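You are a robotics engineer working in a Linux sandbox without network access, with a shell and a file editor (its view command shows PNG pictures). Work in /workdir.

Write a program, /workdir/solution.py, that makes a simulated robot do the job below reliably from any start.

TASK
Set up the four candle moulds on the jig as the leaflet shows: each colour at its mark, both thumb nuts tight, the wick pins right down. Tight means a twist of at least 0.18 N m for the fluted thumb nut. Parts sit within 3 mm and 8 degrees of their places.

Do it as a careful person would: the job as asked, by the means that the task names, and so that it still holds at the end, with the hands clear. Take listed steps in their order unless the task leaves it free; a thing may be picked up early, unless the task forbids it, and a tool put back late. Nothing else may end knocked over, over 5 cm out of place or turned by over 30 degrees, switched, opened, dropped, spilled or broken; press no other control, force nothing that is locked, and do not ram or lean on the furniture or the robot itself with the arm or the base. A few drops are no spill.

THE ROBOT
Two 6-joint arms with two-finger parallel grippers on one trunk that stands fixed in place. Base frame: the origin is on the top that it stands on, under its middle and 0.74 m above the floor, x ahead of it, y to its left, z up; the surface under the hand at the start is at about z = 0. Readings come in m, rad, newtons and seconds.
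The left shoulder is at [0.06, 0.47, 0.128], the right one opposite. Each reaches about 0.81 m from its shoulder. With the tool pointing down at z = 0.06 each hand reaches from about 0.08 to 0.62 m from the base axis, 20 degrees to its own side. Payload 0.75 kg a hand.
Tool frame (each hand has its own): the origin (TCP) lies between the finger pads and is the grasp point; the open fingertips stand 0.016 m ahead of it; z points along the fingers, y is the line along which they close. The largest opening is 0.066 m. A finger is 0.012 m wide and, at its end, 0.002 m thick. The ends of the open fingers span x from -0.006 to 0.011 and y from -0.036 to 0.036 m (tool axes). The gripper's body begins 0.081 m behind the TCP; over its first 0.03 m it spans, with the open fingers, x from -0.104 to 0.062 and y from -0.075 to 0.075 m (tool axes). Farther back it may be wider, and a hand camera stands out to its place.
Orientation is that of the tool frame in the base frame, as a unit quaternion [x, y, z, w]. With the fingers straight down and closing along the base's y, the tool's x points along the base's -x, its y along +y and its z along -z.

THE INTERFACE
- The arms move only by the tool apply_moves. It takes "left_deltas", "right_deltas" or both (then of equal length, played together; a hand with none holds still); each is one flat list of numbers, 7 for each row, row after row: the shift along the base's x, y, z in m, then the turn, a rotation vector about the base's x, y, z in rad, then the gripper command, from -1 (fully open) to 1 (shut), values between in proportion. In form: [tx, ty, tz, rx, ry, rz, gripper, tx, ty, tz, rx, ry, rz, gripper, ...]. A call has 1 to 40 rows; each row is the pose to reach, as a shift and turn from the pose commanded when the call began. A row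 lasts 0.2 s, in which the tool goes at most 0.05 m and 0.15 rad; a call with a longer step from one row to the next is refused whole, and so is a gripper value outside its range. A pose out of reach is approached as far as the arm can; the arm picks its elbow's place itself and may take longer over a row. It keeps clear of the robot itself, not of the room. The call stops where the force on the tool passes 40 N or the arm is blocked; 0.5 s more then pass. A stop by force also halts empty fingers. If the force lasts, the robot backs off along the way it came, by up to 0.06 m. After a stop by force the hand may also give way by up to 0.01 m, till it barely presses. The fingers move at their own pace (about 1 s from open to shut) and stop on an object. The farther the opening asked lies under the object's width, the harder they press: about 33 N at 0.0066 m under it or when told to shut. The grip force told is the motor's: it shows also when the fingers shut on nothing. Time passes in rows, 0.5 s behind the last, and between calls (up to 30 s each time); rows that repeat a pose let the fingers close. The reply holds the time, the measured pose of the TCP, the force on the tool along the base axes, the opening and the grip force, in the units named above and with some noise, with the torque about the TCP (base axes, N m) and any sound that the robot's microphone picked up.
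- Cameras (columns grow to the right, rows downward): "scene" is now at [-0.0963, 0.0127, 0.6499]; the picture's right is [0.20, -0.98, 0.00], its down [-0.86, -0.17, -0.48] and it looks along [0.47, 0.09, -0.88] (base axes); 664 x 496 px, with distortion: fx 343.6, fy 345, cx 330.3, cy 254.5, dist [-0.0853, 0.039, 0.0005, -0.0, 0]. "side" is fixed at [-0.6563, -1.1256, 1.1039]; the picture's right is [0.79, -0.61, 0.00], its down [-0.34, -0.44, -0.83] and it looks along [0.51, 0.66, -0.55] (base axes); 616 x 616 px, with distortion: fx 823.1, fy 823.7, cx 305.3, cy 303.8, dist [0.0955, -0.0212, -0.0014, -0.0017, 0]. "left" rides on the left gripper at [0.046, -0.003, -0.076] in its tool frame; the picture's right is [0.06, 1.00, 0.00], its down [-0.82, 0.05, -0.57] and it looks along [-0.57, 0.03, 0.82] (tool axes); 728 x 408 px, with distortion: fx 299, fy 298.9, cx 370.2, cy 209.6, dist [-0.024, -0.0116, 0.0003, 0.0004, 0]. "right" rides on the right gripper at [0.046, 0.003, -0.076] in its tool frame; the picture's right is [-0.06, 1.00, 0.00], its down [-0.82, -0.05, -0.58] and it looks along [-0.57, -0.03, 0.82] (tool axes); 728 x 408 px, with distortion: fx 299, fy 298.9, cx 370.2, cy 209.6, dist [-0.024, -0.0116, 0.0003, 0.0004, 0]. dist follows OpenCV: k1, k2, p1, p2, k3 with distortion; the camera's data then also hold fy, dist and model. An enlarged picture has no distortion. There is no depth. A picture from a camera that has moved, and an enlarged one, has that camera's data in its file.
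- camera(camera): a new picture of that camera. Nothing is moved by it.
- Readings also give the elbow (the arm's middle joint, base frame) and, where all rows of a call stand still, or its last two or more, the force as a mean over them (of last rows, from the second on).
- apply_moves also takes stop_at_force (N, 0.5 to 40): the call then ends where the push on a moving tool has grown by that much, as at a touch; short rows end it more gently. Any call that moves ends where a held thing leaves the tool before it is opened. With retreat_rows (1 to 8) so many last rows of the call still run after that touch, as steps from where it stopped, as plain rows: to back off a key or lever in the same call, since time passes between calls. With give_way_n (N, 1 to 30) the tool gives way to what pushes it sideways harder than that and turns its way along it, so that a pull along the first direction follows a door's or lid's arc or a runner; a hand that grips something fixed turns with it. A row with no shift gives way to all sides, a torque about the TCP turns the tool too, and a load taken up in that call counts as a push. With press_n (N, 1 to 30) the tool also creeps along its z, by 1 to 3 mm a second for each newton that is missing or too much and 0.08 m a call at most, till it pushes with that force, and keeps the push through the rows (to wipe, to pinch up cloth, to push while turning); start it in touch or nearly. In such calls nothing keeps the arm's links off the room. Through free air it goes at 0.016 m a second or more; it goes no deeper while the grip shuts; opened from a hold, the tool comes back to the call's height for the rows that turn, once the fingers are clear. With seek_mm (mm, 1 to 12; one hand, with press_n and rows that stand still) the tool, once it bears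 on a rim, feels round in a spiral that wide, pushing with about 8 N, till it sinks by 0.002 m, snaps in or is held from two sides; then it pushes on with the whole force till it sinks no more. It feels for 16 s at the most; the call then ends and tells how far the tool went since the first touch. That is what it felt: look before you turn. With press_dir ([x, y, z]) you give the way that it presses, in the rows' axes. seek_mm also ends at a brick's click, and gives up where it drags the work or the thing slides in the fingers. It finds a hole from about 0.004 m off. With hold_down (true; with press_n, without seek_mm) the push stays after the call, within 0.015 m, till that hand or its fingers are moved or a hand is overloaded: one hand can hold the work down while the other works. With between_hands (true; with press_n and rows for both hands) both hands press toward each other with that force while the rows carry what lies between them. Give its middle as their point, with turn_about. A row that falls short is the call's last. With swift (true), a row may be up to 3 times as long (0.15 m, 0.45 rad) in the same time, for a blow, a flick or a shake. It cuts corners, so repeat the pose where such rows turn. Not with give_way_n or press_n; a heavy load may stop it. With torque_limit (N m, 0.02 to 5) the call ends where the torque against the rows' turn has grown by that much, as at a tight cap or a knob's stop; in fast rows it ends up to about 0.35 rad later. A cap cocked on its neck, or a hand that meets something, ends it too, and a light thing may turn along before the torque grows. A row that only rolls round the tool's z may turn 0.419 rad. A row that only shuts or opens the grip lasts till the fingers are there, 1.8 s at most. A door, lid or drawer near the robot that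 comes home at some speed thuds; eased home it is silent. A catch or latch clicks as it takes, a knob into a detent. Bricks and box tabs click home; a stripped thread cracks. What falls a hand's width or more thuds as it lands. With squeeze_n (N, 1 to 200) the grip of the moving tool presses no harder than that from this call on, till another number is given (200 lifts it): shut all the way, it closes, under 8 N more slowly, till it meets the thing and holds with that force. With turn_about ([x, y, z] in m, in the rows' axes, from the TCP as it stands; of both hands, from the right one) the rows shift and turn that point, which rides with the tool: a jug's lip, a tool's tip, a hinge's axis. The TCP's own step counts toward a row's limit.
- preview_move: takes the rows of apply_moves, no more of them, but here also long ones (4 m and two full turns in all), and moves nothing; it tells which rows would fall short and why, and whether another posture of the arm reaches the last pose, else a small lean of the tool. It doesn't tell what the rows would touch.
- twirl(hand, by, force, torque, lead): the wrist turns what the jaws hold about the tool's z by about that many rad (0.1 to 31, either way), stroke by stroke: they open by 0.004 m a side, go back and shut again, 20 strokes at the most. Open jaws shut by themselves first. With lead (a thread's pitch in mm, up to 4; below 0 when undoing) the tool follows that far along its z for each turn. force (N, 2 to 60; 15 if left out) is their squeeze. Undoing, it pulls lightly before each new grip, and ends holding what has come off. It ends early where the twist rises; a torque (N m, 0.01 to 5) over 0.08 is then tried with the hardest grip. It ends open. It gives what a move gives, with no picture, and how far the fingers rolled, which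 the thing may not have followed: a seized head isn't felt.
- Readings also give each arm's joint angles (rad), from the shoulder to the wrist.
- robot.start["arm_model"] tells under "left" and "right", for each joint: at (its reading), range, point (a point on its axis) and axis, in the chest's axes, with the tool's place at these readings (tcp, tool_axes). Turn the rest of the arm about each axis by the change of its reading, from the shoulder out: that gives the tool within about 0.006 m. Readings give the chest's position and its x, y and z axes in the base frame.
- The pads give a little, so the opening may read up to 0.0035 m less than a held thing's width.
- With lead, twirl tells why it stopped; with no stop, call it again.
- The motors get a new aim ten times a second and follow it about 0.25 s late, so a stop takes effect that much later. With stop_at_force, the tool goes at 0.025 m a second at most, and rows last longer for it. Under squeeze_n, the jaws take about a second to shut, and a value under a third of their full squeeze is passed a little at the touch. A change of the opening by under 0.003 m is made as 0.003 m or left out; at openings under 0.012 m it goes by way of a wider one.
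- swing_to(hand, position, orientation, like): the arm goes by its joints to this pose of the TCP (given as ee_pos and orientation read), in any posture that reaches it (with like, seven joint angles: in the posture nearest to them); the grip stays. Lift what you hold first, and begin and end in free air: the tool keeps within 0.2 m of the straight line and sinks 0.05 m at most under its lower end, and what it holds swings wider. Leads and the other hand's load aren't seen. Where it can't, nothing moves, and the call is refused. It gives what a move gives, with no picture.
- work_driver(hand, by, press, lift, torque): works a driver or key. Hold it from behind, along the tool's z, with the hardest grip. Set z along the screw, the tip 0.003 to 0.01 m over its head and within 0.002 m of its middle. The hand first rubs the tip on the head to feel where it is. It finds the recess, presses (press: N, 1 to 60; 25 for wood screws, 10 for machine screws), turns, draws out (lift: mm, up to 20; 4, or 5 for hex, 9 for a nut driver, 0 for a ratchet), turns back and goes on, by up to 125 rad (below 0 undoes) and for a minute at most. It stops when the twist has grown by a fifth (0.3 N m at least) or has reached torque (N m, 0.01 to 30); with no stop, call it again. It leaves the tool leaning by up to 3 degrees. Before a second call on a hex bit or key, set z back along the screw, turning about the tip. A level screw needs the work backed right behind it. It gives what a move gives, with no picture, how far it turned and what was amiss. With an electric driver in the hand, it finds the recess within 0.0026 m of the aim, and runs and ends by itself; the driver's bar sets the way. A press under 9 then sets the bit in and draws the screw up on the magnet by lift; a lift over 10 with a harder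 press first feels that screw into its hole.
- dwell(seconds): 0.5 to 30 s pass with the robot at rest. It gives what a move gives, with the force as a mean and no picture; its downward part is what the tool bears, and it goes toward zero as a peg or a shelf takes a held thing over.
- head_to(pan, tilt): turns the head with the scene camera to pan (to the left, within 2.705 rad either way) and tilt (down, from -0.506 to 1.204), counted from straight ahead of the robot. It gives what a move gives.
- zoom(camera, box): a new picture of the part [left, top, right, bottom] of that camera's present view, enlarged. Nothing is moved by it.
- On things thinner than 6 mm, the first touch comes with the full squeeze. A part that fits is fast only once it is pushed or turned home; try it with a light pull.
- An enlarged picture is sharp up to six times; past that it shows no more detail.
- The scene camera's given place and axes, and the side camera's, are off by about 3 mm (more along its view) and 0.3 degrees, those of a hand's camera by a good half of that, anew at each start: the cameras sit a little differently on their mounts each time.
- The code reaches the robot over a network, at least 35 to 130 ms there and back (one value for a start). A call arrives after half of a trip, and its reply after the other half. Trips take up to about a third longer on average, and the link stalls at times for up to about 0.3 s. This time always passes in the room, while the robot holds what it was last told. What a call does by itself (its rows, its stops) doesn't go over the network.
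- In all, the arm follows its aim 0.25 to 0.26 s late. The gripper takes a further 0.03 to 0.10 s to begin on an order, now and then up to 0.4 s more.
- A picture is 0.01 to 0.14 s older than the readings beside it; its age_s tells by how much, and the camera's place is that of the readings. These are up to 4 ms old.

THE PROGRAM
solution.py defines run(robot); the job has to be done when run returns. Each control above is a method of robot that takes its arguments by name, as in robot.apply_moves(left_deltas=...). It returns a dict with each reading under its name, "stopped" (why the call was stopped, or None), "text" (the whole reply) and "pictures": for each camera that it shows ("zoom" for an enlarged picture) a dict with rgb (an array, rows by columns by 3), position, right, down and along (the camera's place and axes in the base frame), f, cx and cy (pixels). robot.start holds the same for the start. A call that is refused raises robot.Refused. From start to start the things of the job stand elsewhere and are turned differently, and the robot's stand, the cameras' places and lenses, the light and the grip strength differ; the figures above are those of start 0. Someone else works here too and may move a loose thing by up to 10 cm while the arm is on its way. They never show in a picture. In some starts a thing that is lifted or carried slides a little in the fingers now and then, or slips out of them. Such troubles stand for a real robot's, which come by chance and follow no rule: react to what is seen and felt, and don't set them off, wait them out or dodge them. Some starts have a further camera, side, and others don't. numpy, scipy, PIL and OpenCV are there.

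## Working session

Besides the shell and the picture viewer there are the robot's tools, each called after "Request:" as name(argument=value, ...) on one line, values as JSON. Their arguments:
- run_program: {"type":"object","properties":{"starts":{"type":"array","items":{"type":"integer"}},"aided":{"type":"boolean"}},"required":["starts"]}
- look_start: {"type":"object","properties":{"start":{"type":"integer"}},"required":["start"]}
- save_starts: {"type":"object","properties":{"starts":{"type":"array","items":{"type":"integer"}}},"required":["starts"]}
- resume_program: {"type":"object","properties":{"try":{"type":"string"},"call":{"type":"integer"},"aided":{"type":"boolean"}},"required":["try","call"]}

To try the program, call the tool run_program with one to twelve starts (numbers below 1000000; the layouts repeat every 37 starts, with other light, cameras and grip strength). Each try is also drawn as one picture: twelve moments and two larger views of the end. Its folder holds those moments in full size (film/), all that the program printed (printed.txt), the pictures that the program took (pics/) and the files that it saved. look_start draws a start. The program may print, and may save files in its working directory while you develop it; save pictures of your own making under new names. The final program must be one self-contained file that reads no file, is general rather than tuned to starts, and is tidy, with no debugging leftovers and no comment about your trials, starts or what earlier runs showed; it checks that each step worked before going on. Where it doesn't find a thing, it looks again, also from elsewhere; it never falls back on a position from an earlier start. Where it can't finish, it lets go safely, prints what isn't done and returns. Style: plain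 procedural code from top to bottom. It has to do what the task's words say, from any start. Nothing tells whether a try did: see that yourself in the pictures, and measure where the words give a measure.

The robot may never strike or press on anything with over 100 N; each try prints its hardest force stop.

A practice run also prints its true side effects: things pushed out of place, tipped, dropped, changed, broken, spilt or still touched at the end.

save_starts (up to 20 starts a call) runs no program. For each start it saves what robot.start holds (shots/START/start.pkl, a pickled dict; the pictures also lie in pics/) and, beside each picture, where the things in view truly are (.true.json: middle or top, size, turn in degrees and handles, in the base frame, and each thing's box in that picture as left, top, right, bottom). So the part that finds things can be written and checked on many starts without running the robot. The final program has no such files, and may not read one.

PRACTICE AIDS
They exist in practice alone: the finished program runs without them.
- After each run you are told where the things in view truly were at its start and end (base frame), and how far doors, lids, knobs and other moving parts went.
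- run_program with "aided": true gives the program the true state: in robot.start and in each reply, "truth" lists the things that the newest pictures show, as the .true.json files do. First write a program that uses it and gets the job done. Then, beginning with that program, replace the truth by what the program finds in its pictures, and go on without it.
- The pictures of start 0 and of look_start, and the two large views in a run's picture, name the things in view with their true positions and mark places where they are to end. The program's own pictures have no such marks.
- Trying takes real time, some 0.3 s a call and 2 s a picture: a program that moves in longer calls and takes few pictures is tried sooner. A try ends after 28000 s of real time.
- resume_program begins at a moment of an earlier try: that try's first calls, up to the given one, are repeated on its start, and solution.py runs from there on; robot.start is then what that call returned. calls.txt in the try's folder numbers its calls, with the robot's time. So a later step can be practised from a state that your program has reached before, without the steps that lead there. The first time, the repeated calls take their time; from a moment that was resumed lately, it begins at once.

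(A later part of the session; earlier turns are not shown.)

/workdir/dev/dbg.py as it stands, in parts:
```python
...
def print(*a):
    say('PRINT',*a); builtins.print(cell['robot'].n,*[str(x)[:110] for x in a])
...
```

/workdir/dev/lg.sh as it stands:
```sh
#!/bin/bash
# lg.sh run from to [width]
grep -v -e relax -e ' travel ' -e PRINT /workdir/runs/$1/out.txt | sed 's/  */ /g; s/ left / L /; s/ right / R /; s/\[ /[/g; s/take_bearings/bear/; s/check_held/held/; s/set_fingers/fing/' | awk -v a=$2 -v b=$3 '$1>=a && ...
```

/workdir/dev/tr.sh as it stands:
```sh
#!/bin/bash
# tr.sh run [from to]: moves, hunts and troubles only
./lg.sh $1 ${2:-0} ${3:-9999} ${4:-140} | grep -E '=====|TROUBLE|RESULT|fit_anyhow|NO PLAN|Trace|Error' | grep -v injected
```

View /tmp/a.png

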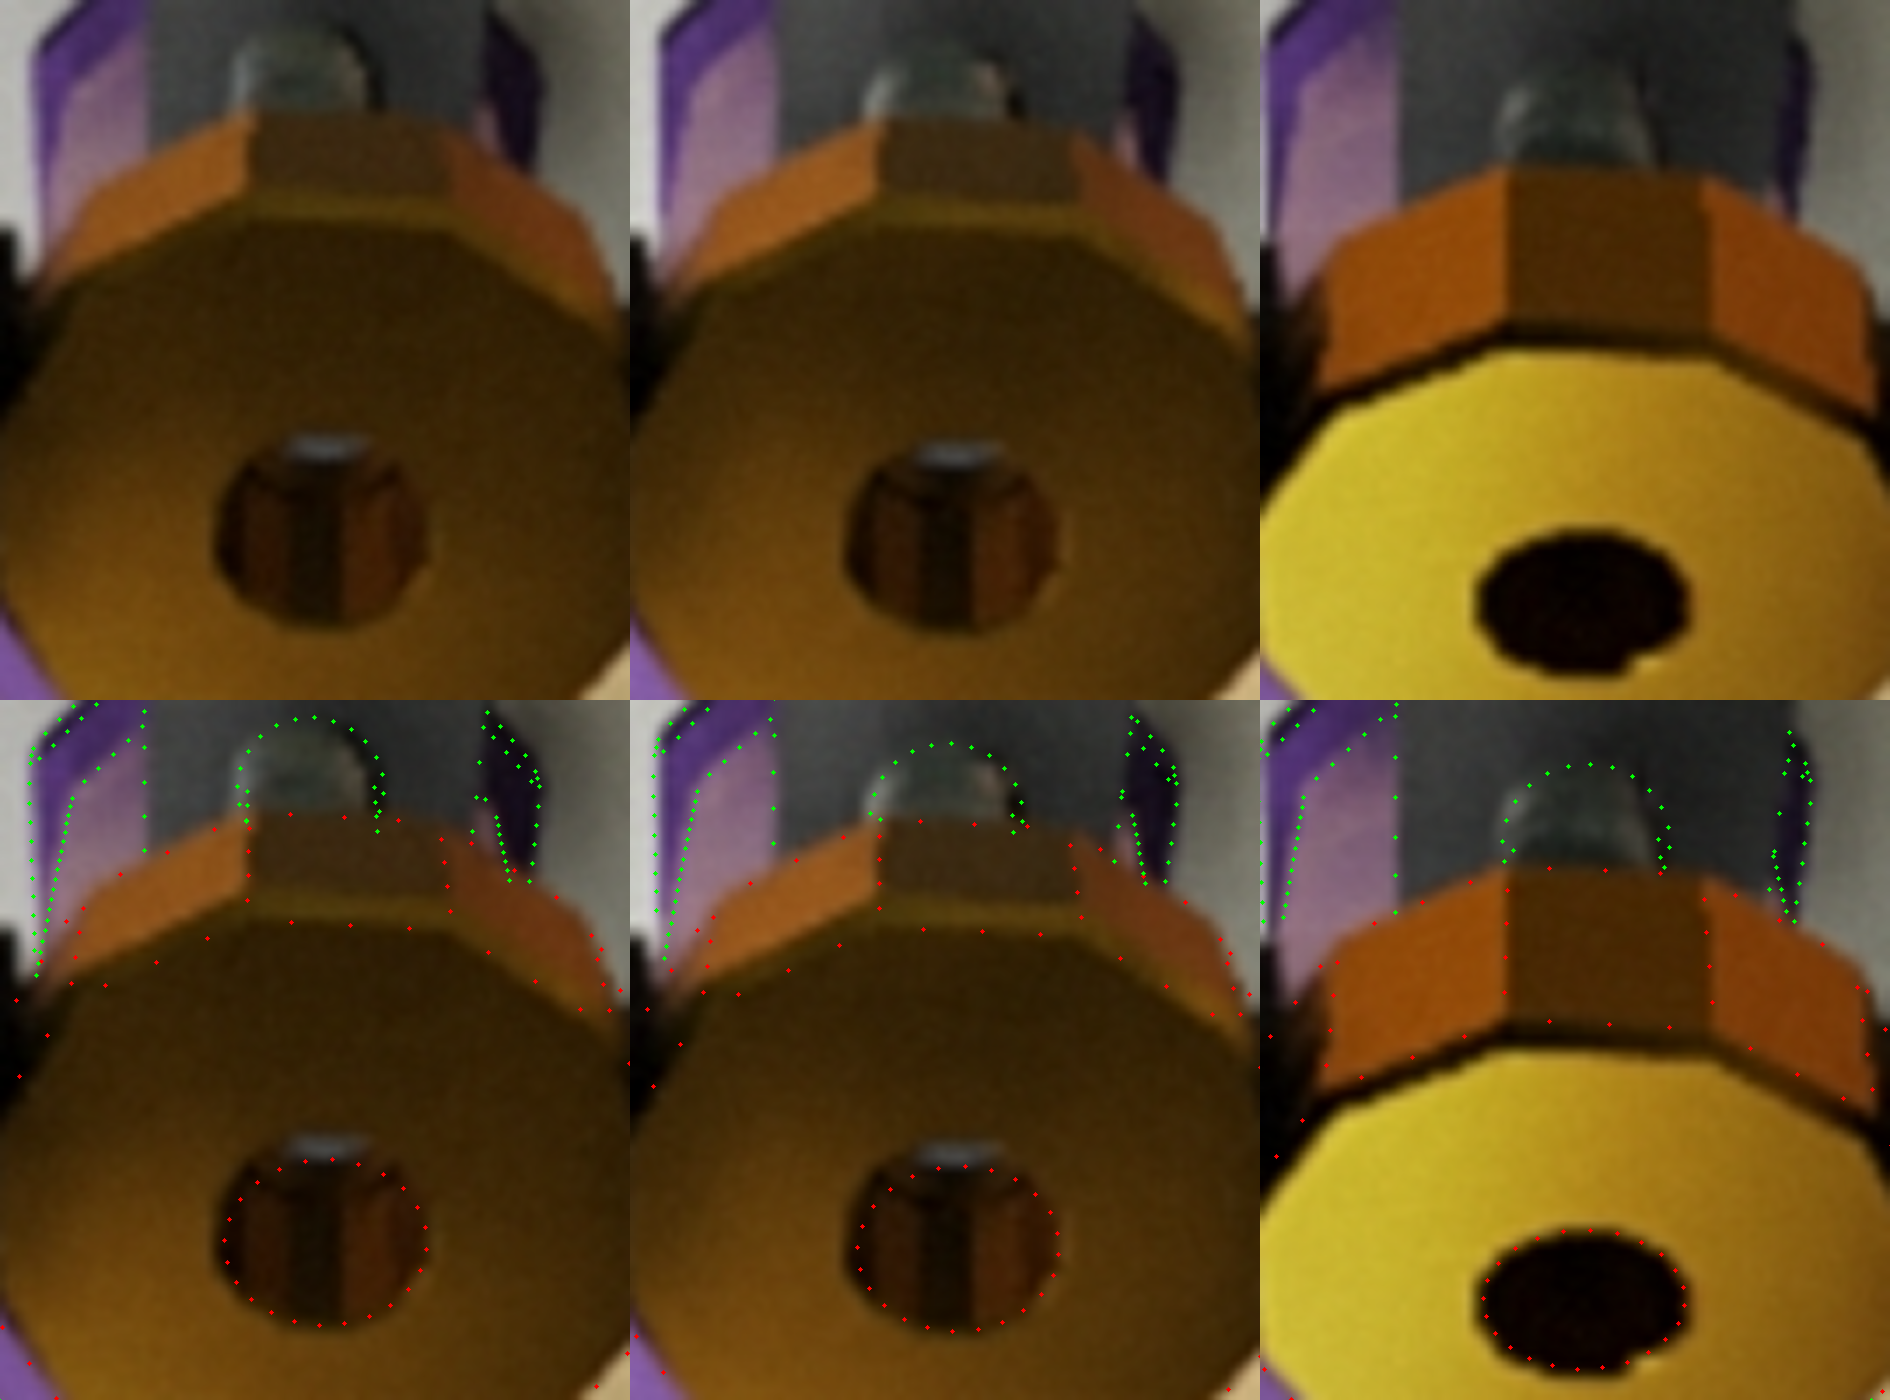

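```bash
cd /workdir/dev; cat > w3.py <<'E'
import re,glob,numpy as np
np.set_printoptions(precision=2,suppress=True,linewidth=200)
def arr(s): return np.array([float(x) for x in re.findall(r'-?\d+\.?\d*(?:e-?\d+)?',s)])
R=[]
for f in sorted(glob.glob('../runs/02[1235]_*/out.txt')):
    kind=None; aim=None; last=None; gl=[]; out=[]
    for l in open(f):
        if '=====' in l: kind=l.split('=====')[1].split()[0]; hand=None
        if kind!='nut': continue
        if ' bring_over ' in l and 'head' in l: head=float(re.search(r'head (\S+)',l)[1]); tilt=float(re.search(r'tilt (\S+)',l)[1])
        if ' glide ' in l and 'off' in l: gl.append(arr(re.search(r'off \[(.*?)\]',l)[1])); hand=l.split()[3]
        if ' check_held ' in l and 'change' in l: ch=arr(re.search(r'change \[(.*?)\]',l)[1]); ax=arr(re.search(r'axis \[(.*?)\]',l)[1]); foot=arr(re.search(r'foot \[(.*?)\]',l)[1])
        if ' look_ahead ' in l and 'held off' in l: last=arr(re.search(r'off \[(.*?)\]',l)[1])
        if ' enter ' in l and 'raised' not in l and last[2]<22:
            c,s=np.cos(np.radians(head)),np.sin(np.radians(head)); M=np.array([[c,s],[-s,c]])
            ok='True' in l
            R.append((f.split('/')[2],hand[0],ok,tilt,*(M@gl[-2][:2]),*(M@last[:2]),last[2],ch[4],foot[0],foot[2]))
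for r in R: print(r[0],r[1],'OK ' if r[2] else 'rim','tilt %4.0f aim %5.1f %5.1f  then %5.1f %5.1f z %5.1f pitch %5.1f foot %5.1f %5.1f'%r[3:])
A=np.array([r[2:] for r in R],float); print(A[:,0].mean(),len(A)); print(A[A[:,0]>0].mean(0),A[A[:,0]>0].std(0)); print(A[A[:,0]==0].mean(0),A[A[:,0]==0].std(0))
E
python3 w3.py
```

```text
021_start0 r OK  tilt   -0 aim  -0.4   0.0  then  -0.6   0.2 z  11.5 pitch   0.6 foot   2.4  17.4
021_start0 l OK  tilt    0 aim  -0.1  -0.6  then  -1.0  -0.4 z  13.3 pitch   2.2 foot   2.2  16.8
021_start1 r OK  tilt    0 aim  -0.2  -0.3  then  -0.5   0.3 z   9.5 pitch  -0.3 foot   1.1  17.6
021_start1 r OK  tilt  -25 aim  -0.4   0.4  then  -0.6   0.3 z  10.1 pitch   0.1 foot  -0.9  18.8
021_start11 r OK  tilt   -1 aim  -0.4  -0.2  then  -0.4   0.1 z  12.5 pitch   0.4 foot   1.3  17.6
021_start11 l OK  tilt    5 aim   0.3  -0.1  then  -0.3  -0.4 z  10.9 pitch  -2.6 foot   2.6  17.2
021_start13 l OK  tilt    8 aim  -0.5   0.0  then  -0.6  -0.6 z  12.9 pitch   3.7 foot   3.3  23.8
021_start13 l rim tilt    8 aim  -0.1   0.3  then  -0.5  -0.7 z  12.5 pitch   5.2 foot   4.2  23.4
021_start13 l rim tilt   21 aim  -0.1  -0.3  then   0.8  -0.2 z  17.3 pitch   3.9 foot   5.2  22.4
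021_start13 l rim tilt   21 aim   0.4  -0.5  then  -3.4  -1.4 z  13.8 pitch   6.2 foot   7.5  18.9
021_start13 l OK  tilt   38 aim  -0.1   0.2  then  -1.2   0.3 z  12.5 pitch  -0.0 foot   7.1  20.2
021_start13 r OK  tilt   16 aim  -0.2   0.6  then  -0.2  -0.4 z  11.9 pitch   0.1 foot   5.1  19.5
021_start14 r OK  tilt  -17 aim   0.3   0.1  then  -0.7  -0.4 z  15.1 pitch  -1.0 foot  -1.0  18.0
021_start14 r rim tilt  -23 aim   0.3   3.2  then  -0.5   2.5 z  20.6 pitch   0.5 foot  -0.4  20.1
021_start14 r rim tilt  -23 aim  -0.3   0.5  then  -0.7   0.3 z  21.3 pitch   0.1 foot   0.2  19.9
021_start14 r rim tilt  -23 aim  -0.4  -0.1  then  -0.5  -0.1 z  21.6 pitch  -0.0 foot   0.3  19.5
021_start14 r rim tilt  -23 aim   0.2   0.6  then  -0.4   1.2 z  21.8 pitch  -0.1 foot   0.3  19.5
021_start14 r OK  tilt  -23 aim  -0.4  -0.3  then  -0.8  -1.3 z  10.8 pitch   0.7 foot  -1.4  19.9
021_start15 r OK  tilt   -1 aim  -0.6   0.2  then  -0.5   0.3 z  12.2 pitch   0.2 foot   5.9  24.3
021_start15 r OK  tilt  -25 aim  -0.2   1.1  then  -1.0  -0.1 z  11.6 pitch  -0.1 foot  -1.3  19.7
021_start16 r OK  tilt   -0 aim   0.2  -0.3  then  -0.0  -0.0 z  11.2 pitch   0.2 foot   1.0  17.9
021_start16 r OK  tilt  -30 aim   1.0   0.7  then  -0.7  -0.7 z  11.1 pitch  -0.1 foot  -2.1  20.2
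021_start2 r OK  tilt    7 aim   0.0   0.2  then  -0.6  -0.0 z  11.0 pitch   0.3 foot   2.0  19.0
021_start2 r OK  tilt   -1 aim  -0.4   0.4  then  -0.5   0.1 z  12.4 pitch   0.8 foot   1.4  17.6
021_start4 r OK  tilt   16 aim  -0.1  -0.2  then  -0.3  -0.2 z  12.9 pitch  -0.1 foot   2.2  18.6
021_start4 l OK  tilt    0 aim  -0.2   0.2  then  -0.7  -0.2 z  12.2 pitch  -1.0 foot   0.4  17.6
021_start5 r OK  tilt    6 aim  -0.5   0.0  then  -0.6   0.0 z  13.1 pitch  -2.9 foot   3.7  19.3
021_start5 r rim tilt   23 aim   0.4  -0.6  then   0.4   0.4 z  17.7 pitch   0.2 foot   6.0  21.2
021_start5 r OK  tilt   23 aim  -0.0   0.1  then  -0.5   0.9 z  10.5 pitch   0.1 foot   6.0  21.2
021_start7 r OK  tilt   -1 aim  -0.2   0.4  then  -0.6   0.7 z  13.1 pitch   2.0 foot   3.9  19.2
021_start7 r OK  tilt  -23 aim   0.1   0.1  then  -0.2  -0.6 z  11.4 pitch  -0.1 foot  -0.7  20.7
021_start8 r OK  tilt   16 aim  -0.4  -0.3  then  -0.1   0.6 z  12.1 pitch  -0.1 foot   6.1  20.2
021_start8 r rim tilt    5 aim   0.6  -0.2  then   2.1  -0.4 z  18.0 pitch   8.3 foot   4.2  15.5
021_start8 r OK  tilt   17 aim   0.4   0.2  then  -0.9   0.4 z  10.3 pitch   0.0 foot   5.0  14.7
022_start37 r OK  tilt   -0 aim  -0.2  -0.2  then  -0.6   0.2 z  11.9 pitch   0.1 foot   1.0  16.6
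022_start37 l OK  tilt  -24 aim   0.8  -0.9  then  -0.9  -0.4 z  11.7 pitch   0.5 foot  -3.2  22.8
022_start38 r OK  tilt   -1 aim   0.6   0.0  then  -0.4   1.1 z  10.0 pitch  -0.4 foot   4.0  21.4
022_start38 r OK  tilt  -25 aim   0.2  -0.4  then  -0.8  -0.8 z   7.8 pitch   0.2 foot  -2.1  19.9
022_start39 r rim tilt    8 aim  -0.2   0.3  then  -0.2  -0.3 z  17.8 pitch   0.2 foot   2.9  19.3
022_start39 r OK  tilt    8 aim   0.0  -0.1  then  -1.1   0.2 z  12.2 pitch   0.4 foot   3.0  19.3
022_start39 r OK  tilt    0 aim  -0.5   1.1  then  -0.4   0.4 z  13.1 pitch   0.3 foot   1.8  19.2
022_start40 r OK  tilt    8 aim  -0.5  -0.0  then  -0.2  -0.1 z  13.4 pitch  -0.0 foot   3.3  19.3
022_start40 r OK  tilt    6 aim  -0.4  -0.2  then  -0.9  -0.3 z  11.1 pitch   0.1 foot   3.5  20.2
022_start43 l rim tilt   16 aim  -0.2   0.3  then  -0.6  -0.3 z  18.2 pitch   8.2 foot   5.6  17.6
022_start43 l OK  tilt   24 aim  -0.6   0.3  then   0.1   0.6 z  12.2 pitch  -0.0 foot   5.6  17.7
022_start43 l OK  tilt  -31 aim   0.2   0.2  then  -0.7   0.3 z  12.9 pitch   0.5 foot  -4.8  21.6
022_start46 r OK  tilt    8 aim  -1.8   1.7  then  -1.2   0.5 z  12.0 pitch   0.1 foot   1.8  19.5
022_start46 r OK  tilt   -1 aim   0.4  -0.5  then  -0.0   0.8 z  12.2 pitch   0.1 foot   1.7  19.3
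022_start47 l OK  tilt    8 aim   0.4  -0.1  then  -0.3  -0.4 z  12.4 pitch   0.9 foot   4.0  23.4
022_start47 l rim tilt   15 aim  -0.3   0.4  then   0.3   0.7 z  18.9 pitch   2.8 foot   3.7  20.8
022_start47 l OK  tilt   15 aim  -0.4   0.2  then  -1.1   0.1 z  12.6 pitch   0.1 foot   3.9  20.7
022_start49 r OK  tilt   -0 aim  -0.2   0.0  then  -0.5   0.1 z  13.4 pitch   0.6 foot   2.2  20.4
022_start49 r OK  tilt  -24 aim   0.0   0.3  then  -0.5  -0.1 z   9.5 pitch   0.1 foot  -2.4  22.3
022_start50 l OK  tilt    7 aim   0.2  -0.2  then  -1.0  -0.8 z  13.7 pitch   4.0 foot   2.7  18.6
022_start50 r OK  tilt   16 aim   0.3  -0.6  then   0.3   0.0 z   9.2 pitch  -3.2 foot   2.0  18.2
022_start54 r OK  tilt   -1 aim  -0.4   0.2  then  -0.1   0.2 z  12.9 pitch   0.5 foot   1.9  18.4
022_start54 r OK  tilt  -23 aim   0.6   0.0  then  -0.8  -0.3 z  11.0 pitch  -0.2 foot  -1.9  20.3
022_start55 r rim tilt    7 aim   0.2  -0.1  then   0.2   0.3 z  17.6 pitch   2.9 foot   2.0  19.8
022_start55 r OK  tilt    7 aim  -0.2  -0.3  then  -0.5   0.4 z  12.9 pitch   0.2 foot   2.3  19.7
022_start56 r OK  tilt   -1 aim  -0.0  -0.6  then  -0.7  -0.3 z  12.4 pitch   0.3 foot   1.4  17.0
022_start56 l OK  tilt  -34 aim   0.5   0.6  then  -0.8   0.2 z  11.2 pitch  -1.8 foot  -5.2  19.9
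023_start41 r OK  tilt   16 aim   0.6  -0.2  then  -1.3   0.7 z  10.3 pitch   1.9 foot   5.3  19.4
023_start41 l OK  tilt   -1 aim  -0.5   0.6  then  -1.1  -0.1 z  11.3 pitch   0.5 foot  -3.5  20.3
023_start42 r OK  tilt   -0 aim  -0.5   0.3  then  -0.7   0.7 z   9.4 pitch   0.9 foot   3.7  19.3
023_start42 r OK  tilt   23 aim  -0.0   0.2  then   0.2   0.5 z  13.0 pitch   1.2 foot   6.6  20.3
023_start44 r OK  tilt   -1 aim   0.3  -0.3  then  -0.1   0.1 z  11.9 pitch   0.2 foot   2.3  19.5
023_start44 r OK  tilt  -23 aim   0.1  -0.3  then  -0.7  -0.6 z  11.8 pitch   0.1 foot  -0.9  19.6
023_start45 r OK  tilt    8 aim  -0.4   0.6  then  -0.9   0.2 z  10.2 pitch   0.9 foot   3.1  18.4
023_start45 r OK  tilt    0 aim   0.2   0.5  then  -0.5   1.1 z  12.2 pitch   0.7 foot   2.4  17.8
023_start48 r OK  tilt   -0 aim   0.0   0.6  then  -0.7   0.4 z  13.3 pitch   1.1 foot   1.8  17.5
023_start48 l OK  tilt   -0 aim  -0.5   0.4  then  -0.6  -0.5 z  11.6 pitch   0.1 foot   2.1  19.6
023_start51 r OK  tilt   -1 aim  -0.0   0.4  then  -0.3   0.6 z  13.4 pitch   3.7 foot   2.5  19.0
023_start51 r OK  tilt   23 aim  -0.5  -0.1  then  -0.9   0.4 z  11.7 pitch  -0.2 foot   4.3  20.2
023_start52 r rim tilt   -0 aim   0.1   0.5  then   0.1   0.0 z  17.9 pitch   1.2 foot   1.5  19.3
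023_start52 r rim tilt   -0 aim  -0.2   0.1  then  -0.3   0.2 z  17.8 pitch   0.8 foot   1.8  19.0
023_start52 r OK  tilt   -0 aim  -0.2   0.2  then  -0.5   0.4 z  11.9 pitch   0.8 foot   1.7  19.1
023_start52 r OK  tilt  -25 aim   0.6   0.2  then  -0.4  -0.1 z  10.0 pitch   0.5 foot  -2.0  20.2
023_start53 r OK  tilt   16 aim   0.1   0.2  then  -0.3   0.8 z  10.4 pitch  -0.1 foot   5.5  17.8
023_start53 r OK  tilt  -32 aim  -0.1   0.9  then   0.1  -0.9 z   9.4 pitch  -0.1 foot  -2.5  19.7
023_start55 r OK  tilt   23 aim   0.0  -0.3  then   0.1   0.2 z  12.1 pitch   2.5 foot   4.6  19.4
023_start55 r OK  tilt    8 aim   0.6  -0.2  then  -0.6   0.4 z  11.1 pitch   1.9 foot   3.4  19.8
023_start76 r rim tilt    8 aim  -0.1  -0.2  then  -0.2  -0.1 z  17.6 pitch   4.6 foot   3.1  19.3
023_start76 r rim tilt    8 aim  -0.1  -0.4  then  -0.3  -0.4 z  18.3 pitch   3.3 foot   4.0  18.6
023_start76 r rim tilt   17 aim   0.0  -0.4  then   1.4  -1.9 z  19.4 pitch   1.3 foot   4.3  18.2
023_start76 r rim tilt   17 aim  -0.1  -0.4  then  -1.2   0.6 z  12.9 pitch   7.3 foot   5.3  17.0
023_start76 r OK  tilt   27 aim  -0.1  -0.6  then  -2.4   0.2 z  12.9 pitch   5.6 foot   6.4  15.7
023_start76 r OK  tilt   -0 aim  -0.1   0.3  then  -0.1   0.6 z  12.9 pitch   0.5 foot   2.2  17.4
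023_start84 l OK  tilt   15 aim   0.5   0.5  then  -0.1   0.3 z  12.1 pitch  -0.1 foot   2.5  19.0
023_start84 l OK  tilt   -8 aim   0.1   0.8  then   0.2   0.5 z  12.7 pitch   0.4 foot   0.8  18.9
025_start111 r OK  tilt   -1 aim  -0.3   0.3  then  -0.0   0.1 z  13.0 pitch   0.4 foot   1.2  20.0
025_start111 l OK  tilt    5 aim   0.4   0.0  then  -0.9   0.1 z  13.0 pitch   1.4 foot   1.2  17.9
025_start112 r OK  tilt   -0 aim   0.3   0.2  then  -0.5   0.7 z  12.8 pitch   5.6 foot   0.7  17.1
025_start112 r OK  tilt  -25 aim   0.2  -0.2  then  -0.5   0.4 z  13.1 pitch  -0.3 foot  -2.2  18.5
025_start114 r OK  tilt    8 aim  -0.6   0.1  then  -0.1   0.6 z  11.1 pitch   0.1 foot   2.9  19.9
025_start114 r OK  tilt   -0 aim   0.3   0.5  then   0.0   0.3 z  12.8 pitch   0.1 foot   2.3  18.6
025_start117 l OK  tilt   15 aim  -0.5  -0.5  then  -1.1  -0.5 z  13.4 pitch   1.8 foot   3.2  17.6
025_start117 r rim tilt  -25 aim  -1.2   0.5  then  -0.8  -0.4 z  18.5 pitch   0.3 foot  -3.0  21.7
025_start117 l rim tilt   -0 aim   0.5  -0.2  then   2.0  -0.7 z  18.5 pitch   9.9 foot   3.9  15.4
025_start117 l rim tilt   17 aim  -0.0   0.3  then  -0.7  -0.5 z  18.7 pitch  12.6 foot   6.0  12.9
025_start117 l rim tilt   30 aim   0.4   0.3  then  -1.1  -0.7 z  17.8 pitch   9.2 foot   6.8  11.6
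025_start117 l rim tilt   39 aim   0.5  -0.0  then   2.6   0.6 z  19.1 pitch   0.6 foot   6.8  11.5
025_start117 l rim tilt   39 aim  -0.1   0.3  then   0.9   2.3 z  19.2 pitch   1.6 foot   6.8  11.4
025_start117 l rim tilt   39 aim  -0.2   0.2  then   0.6  -0.2 z  17.9 pitch   9.4 foot   7.4   9.8
025_start117 l rim tilt   -0 aim   0.1  -0.3  then   1.9  -0.2 z  18.7 pitch   7.0 foot   4.9  17.0
025_start117 l OK  tilt   14 aim   0.0  -0.5  then  -1.0  -0.8 z  13.3 pitch   5.7 foot   6.1  16.0
025_start117 l rim tilt   14 aim  -0.3  -0.1  then   1.5   1.5 z  19.9 pitch   5.8 foot   7.0  14.8
025_start117 l rim tilt   27 aim  -0.4   0.1  then  -1.1  -0.6 z  18.2 pitch   6.3 foot   7.9  13.7
025_start117 l rim tilt   27 aim  -0.4   0.1  then   2.0   0.5 z  19.3 pitch   8.7 foot   8.7  11.6
025_start117 l rim tilt   -0 aim   0.3   0.4  then   1.0   0.5 z  19.1 pitch   4.4 foot   1.7  17.1
025_start117 l rim tilt   -0 aim  -0.6  -0.1  then  -0.8   0.0 z  18.2 pitch  -0.1 foot   2.0  16.9
025_start117 l rim tilt   -0 aim   0.5   0.4  then   0.7   0.3 z  18.8 pitch   9.1 foot   2.9  15.9
025_start117 l rim tilt   17 aim   0.3   0.2  then  -0.9  -1.1 z  18.4 pitch  14.1 foot   5.2  13.3
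025_start117 l rim tilt   32 aim  -0.4   0.5  then   3.1   1.3 z  19.7 pitch   0.6 foot   5.4  13.3
025_start117 l rim tilt   32 aim  -0.1   0.2  then  -0.8   0.2 z  18.7 pitch   8.9 foot   6.0  11.8
025_start117 l rim tilt   42 aim  -0.3   0.2  then   2.0   1.8 z  19.3 pitch  -1.0 foot   5.7  11.7
025_start117 l rim tilt   42 aim   0.1  -0.2  then  -0.8  -0.7 z  18.5 pitch   0.9 foot   6.0  10.5
025_start117 l rim tilt   -1 aim   0.6  -0.1  then   1.5   0.3 z  18.9 pitch   8.9 foot   3.1  18.3
025_start117 l rim tilt    9 aim   0.1  -0.2  then  -1.5  -0.3 z  13.4 pitch   8.1 foot   5.0  16.8
025_start117 l rim tilt   19 aim  -0.4   0.1  then  -0.2  -0.9 z  17.8 pitch   9.8 foot   7.2  19.3
025_start117 l rim tilt   30 aim  -1.6   1.0  then  -0.8   0.6 z  19.1 pitch   4.9 foot   8.6  17.6
025_start117 l rim tilt   30 aim  -0.4  -0.4  then   0.9   2.1 z  19.7 pitch   1.2 foot   8.8  17.1
025_start117 l rim tilt   30 aim  -0.1  -0.2  then   4.1   0.4 z  19.5 pitch  -0.1 foot   8.8  17.1
025_start117 l rim tilt   38 aim  -0.4   0.3  then  -0.5  -0.8 z  18.2 pitch   3.3 foot   9.1  16.7
025_start117 l rim tilt   -1 aim   0.2   0.2  then   1.6   0.3 z  18.3 pitch   8.6 foot   3.5  17.3
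025_start117 l OK  tilt   15 aim  -0.4   0.2  then  -1.2  -1.0 z  11.6 pitch   4.1 foot   4.7  16.1
025_start120 r OK  tilt    8 aim  -1.1  -0.3  then   0.0  -0.5 z  11.2 pitch   0.1 foot   4.6  20.3
025_start121 l OK  tilt   -0 aim   0.1  -0.5  then  -0.7  -0.0 z  12.2 pitch   0.9 foot   0.6  16.7
025_start121 l OK  tilt  -17 aim  -0.3   0.2  then  -0.4  -0.4 z  12.3 pitch   0.1 foot   0.1  18.8
025_start124 l OK  tilt    8 aim  -0.5   0.3  then  -0.6  -0.5 z  13.8 pitch  -0.2 foot   4.3  18.9
025_start124 r OK  tilt   15 aim  -0.8  -0.8  then  -1.2   0.2 z  10.3 pitch  -0.1 foot   4.1  20.0
025_start125 r rim tilt   -0 aim   0.9   0.1  then   1.6   0.3 z  18.9 pitch   5.1 foot   1.8  18.0
025_start125 r rim tilt   -0 aim   0.4   0.1  then   0.6   0.1 z  18.1 pitch   1.7 foot   2.2  17.4
025_start125 r rim tilt    8 aim   0.6   0.2  then   2.0  -1.2 z  19.2 pitch   1.6 foot   2.5  16.9
025_start125 r OK  tilt    8 aim  -0.4  -0.2  then  -1.0   1.0 z  12.0 pitch   0.0 foot   2.7  16.6
025_start125 r OK  tilt   24 aim  -1.2  -0.1  then  -0.5   0.7 z   8.6 pitch  -0.4 foot   5.8  19.3
025_start127 r OK  tilt   -0 aim   0.4   0.0  then  -0.7   0.1 z  13.3 pitch   2.6 foot   0.4  18.4
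025_start127 r OK  tilt  -30 aim   0.8   0.5  then  -0.5  -0.2 z  11.8 pitch  -0.1 foot  -3.1  18.0
025_start128 r OK  tilt   -0 aim   0.2   0.1  then  -0.3   0.5 z  12.4 pitch   0.5 foot   2.6  19.1
025_start128 r OK  tilt  -24 aim   0.2  -0.1  then  -0.9   0.2 z  15.7 pitch  -0.6 foot  -0.9  19.6
0.6474820143884892 139
[ 1.    0.4  -0.08  0.09 -0.57  0.09 11.91  0.57  1.95 19.09] [ 0.   15.68  0.45  0.43  0.42  0.49  1.35  1.5   2.7   1.68]
[ 0.   12.51 -0.03  0.14  0.35  0.11 18.34  4.44  4.5  16.81] [ 0.   17.86  0.44  0.55  1.36  0.91  1.83  3.9   2.72  3.3 ]
```

```bash
cd /workdir/dev; cat > w4.py <<'E'
import re,glob,numpy as np,collections
np.set_printoptions(precision=2,suppress=True,linewidth=200)
def arr(s): return np.array([float(x) for x in re.findall(r'-?\d+\.?\d*(?:e-?\d+)?',s)])
R=collections.defaultdict(list); E=collections.defaultdict(list); N=collections.defaultdict(list)
for f in sorted(glob.glob('../runs/02[1235]_*/out.txt')):
    kind=None; n=0
    for l in open(f):
        if '=====' in l: kind=l.split('=====')[1].split('->')[0].split()[-1]; n=0
        if ' bring_over ' in l and 'head' in l: head=float(re.search(r'head (\S+)',l)[1]); tilt=float(re.search(r'tilt (\S+)',l)[1])
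        if ' glide ' in l and 'off' in l: hand=l.split()[3]
        if ' look_ahead ' in l and 'held off' in l: last=arr(re.search(r'off \[(.*?)\]',l)[1])
        if ' enter ' in l and 'raised' not in l:
            E[kind].append('True' in l); n+=1
            if kind=='seal' and 'True' in l: N[kind].append(n)
        if ' push_home True' in l:
            c,s=np.cos(np.radians(head)),np.sin(np.radians(head)); M=np.array([[c,s],[-s,c]])
            R[kind,hand].append((tilt,*(M@last[:2]),last[2],*(M@last[3:5]),last[5])); N[kind].append(n)
for k in E: print(k,len(E[k]),np.mean(E[k]),np.bincount(N[k]))
for k in sorted(R):
    A=np.array(R[k]); print(k,len(A),'median',np.median(A,0),'sd',A.std(0))
E
python3 w4.py
```

```text
seal 206 0.9320388349514563 [  0 185   4   0   2   1]
tube 190 1.0 [  0 190]
cap 192 0.96875 [  0 174   9]
bar 97 0.9381443298969072 [ 0 86  4  1]
nut 139 0.6474820143884892 [ 0 76  7  1  1  3]
pin 201 0.9850746268656716 [  0 195   3]
('bar', 'left') 47 median [-0.08  0.13  0.29  0.21  0.36 -0.07  0.03] sd [11.55  0.37  0.4   0.33  0.24  0.26  0.17]
('bar', 'right') 44 median [-0.2   0.17 -0.21  0.63 -0.13  0.04  0.04] sd [15.57  0.48  0.4   0.31  0.28  0.24  0.22]
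('cap', 'left') 94 median [ 0.22  0.65  0.14  0.96 -0.1   0.18  0.  ] sd [8.31 0.67 0.39 0.43 0.22 0.52 0.15]
('cap', 'right') 89 median [ 0.4   0.71 -0.    0.56  0.06  0.27  0.02] sd [8.26 0.52 0.39 0.48 0.2  0.35 0.25]
('nut', 'left') 21 median [ 4.61 -0.95 -0.53  8.55 -0.05  0.29 -0.02] sd [17.13  0.62  0.59  1.24  0.28  0.41  0.55]
('nut', 'right') 67 median [-0.29 -0.8   0.49  7.96 -0.09 -0.22  0.03] sd [15.27  0.53  0.49  1.08  0.27  0.72  0.28]
('pin', 'left') 43 median [ 7.04  0.41  0.28 -0.66 -0.12  0.02  0.  ] sd [24.97  1.21  1.08  1.39  0.41  0.37  0.  ]
('pin', 'right') 155 median [14.74  0.41  0.13 -0.42  0.11 -0.2   0.  ] sd [19.69  1.11  0.53  1.26  0.24  0.43  0.  ]
('tube', 'left') 158 median [ 0.06  0.02  0.02  0.36 -0.04  0.03  0.  ] sd [13.08  0.56  0.35  0.44  0.16  0.77  0.14]
('tube', 'right') 32 median [ 0.11  0.16  0.08  0.07 -0.    0.23  0.07] sd [9.2  0.33 0.29 0.4  0.12 0.54 0.15]
```

```bash
cd /workdir/dev; bash tr.sh 025_start127 500 900 | cut -c1-170;  bash lg.sh 025_start127 585 625 200; grep -n -A3 -i 'force\|side eff' ../runs/025_start127/printed.txt | head; sed -n 596,606p ../runs/025_start127/calls.txt | cut -c1-300
```

```text
530 737 ===== bar -> L bar left 0.90 tilt -0.0 cant 0.0 head 72.8 32.0 at [344.4 38.6 0. ] to [245.1 132.1 101. ]
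576 795 fit_anyhow bar 0.57 point [243.6 128.1 62. ] [240.2 131.2 74.1] lean 89.3 low 15.7
586 847 fit_anyhow bar 0.24 point [239.7 -34.2 44. ] [252.5 -36.6 70.9] lean 82.9 low 11.8
601 924 TROUBLE Trouble('the L arm was stopped: it does not follow')
604 927 TROUBLE Trouble('the L arm was stopped: it does not follow')
641 968 fit_anyhow bar 0.54 point [243.6 128.1 62. ] [239.8 131.3 77.2] lean 89.3 low 18.7
651 1020 fit_anyhow bar 0.38 point [239.7 -34.2 44. ] [239.7 -27.0 68.1] lean 89.1 low 9.7
679 1121 fit_anyhow bar 0.00 point [434.7 -627.8 5. ] [452.9 -669.2 34.9] lean 140.1 low 8.2
688 1168 fit_anyhow bar 0.11 point [137.7 -531.8 5. ] [126.6 -528.2 89.6] lean 65.9 low 34.0
715 1241 fit_anyhow bar 0.93 point [285.0 47.7 32. ] [297.7 57.7 8.9 ] lean 86.5 low -2.0
715 1241 ===== bar -> L bar left 0.27 tilt -0.0 cant 0.0 head -128.1 32.0 at [369.4 170.2 0. ] to [245.1 132.1 101. ]
748 1322 TROUBLE Trouble('no hand gets at a bar')
783 1365 fit_anyhow bar 0.98 point [314.7 56.1 5. ] [311.2 57.6 4.9] lean 173.1 low -1.5
783 1365 ===== bar -> R bar L 10.50 tilt 8.0 cant 6.8 head 88.2 27.0 at [310.6 57.7 1.3] to [244.3 -33.8 101. ]
801 1423 TROUBLE Trouble('the fingers have not closed on the bar')
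836 1462 fit_anyhow bar 0.98 point [314.7 56.1 5. ] [311.2 57.8 5.0] lean 6.9 low -1.5
836 1462 ===== bar -> R bar right 11.99 tilt 8.2 cant 6.9 head 88.2 27.0 at [310.6 57.8 1.4] to [244.3 -33.8 101. ]
880 1532 ===== nut -> R nut right 0.21 tilt -0.0 cant 0.0 head -5.8 40.8 at [341.1 -134.4 0. ] to [244.3 -33.8 111. ]
585 847 bear R 0.86 [1.4 -0.6 -0.8 0.2 -0.3 0.1]
585 847 look_down_on [239.7 -34.27 44. ] ('right', array([18.2, -163.7, 229.0]))
586 847 fit_anyhow bar 0.24 point [239.7 -34.2 44. ] [252.5 -36.6 70.9] lean 82.9 low 11.8
586 847 examine bar [260.71 -36.8 5. ] None
591 892 bear L 0.80 [0.1 -0.1 1.8 0.2 0.2 0.2]
591 892 look_down_on [318.51 58.7 0. ] ('left', array([372.4, 151.6, 266.4]))
596 908 bear R 0.00 [-0.5 0.5 1. -0.1 0.0 -0.0]
596 908 look_down_on [-306.29 -39.8 5. ] ('right', array([-211.4, -205.4, 252.7]))
601 924 look_down_on raised Trouble('the L arm was stopped: it does not follow')
601 924 examine raised Trouble('the L arm was stopped: it does not follow')
601 924 hunt raised Trouble('the L arm was stopped: it does not follow')
601 924 TROUBLE Trouble('the L arm was stopped: it does not follow')
603 926 regain_command L True [0.19 -0.1 -1.8 0.0 0.0 0.0]
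604 927 survey raised Trouble('the L arm was stopped: it does not follow')
604 927 TROUBLE Trouble('the L arm was stopped: it does not follow')
606 929 regain_command L True [0. 0.11 -0.4 0.0 -0.0 -0.0]
620 938 survey missing ['bar']
596 908.1 s camera
597 908.4 s zoom
598 912.4 s apply_moves
599 916.6 s apply_moves
600 920.5 s apply_moves
601 923.5 s apply_moves
602 925.1 s apply_moves
603 925.9 s swing_to
604 926.7 s apply_moves
605 927.9 s apply_moves
606 928.7 s swing_to
```

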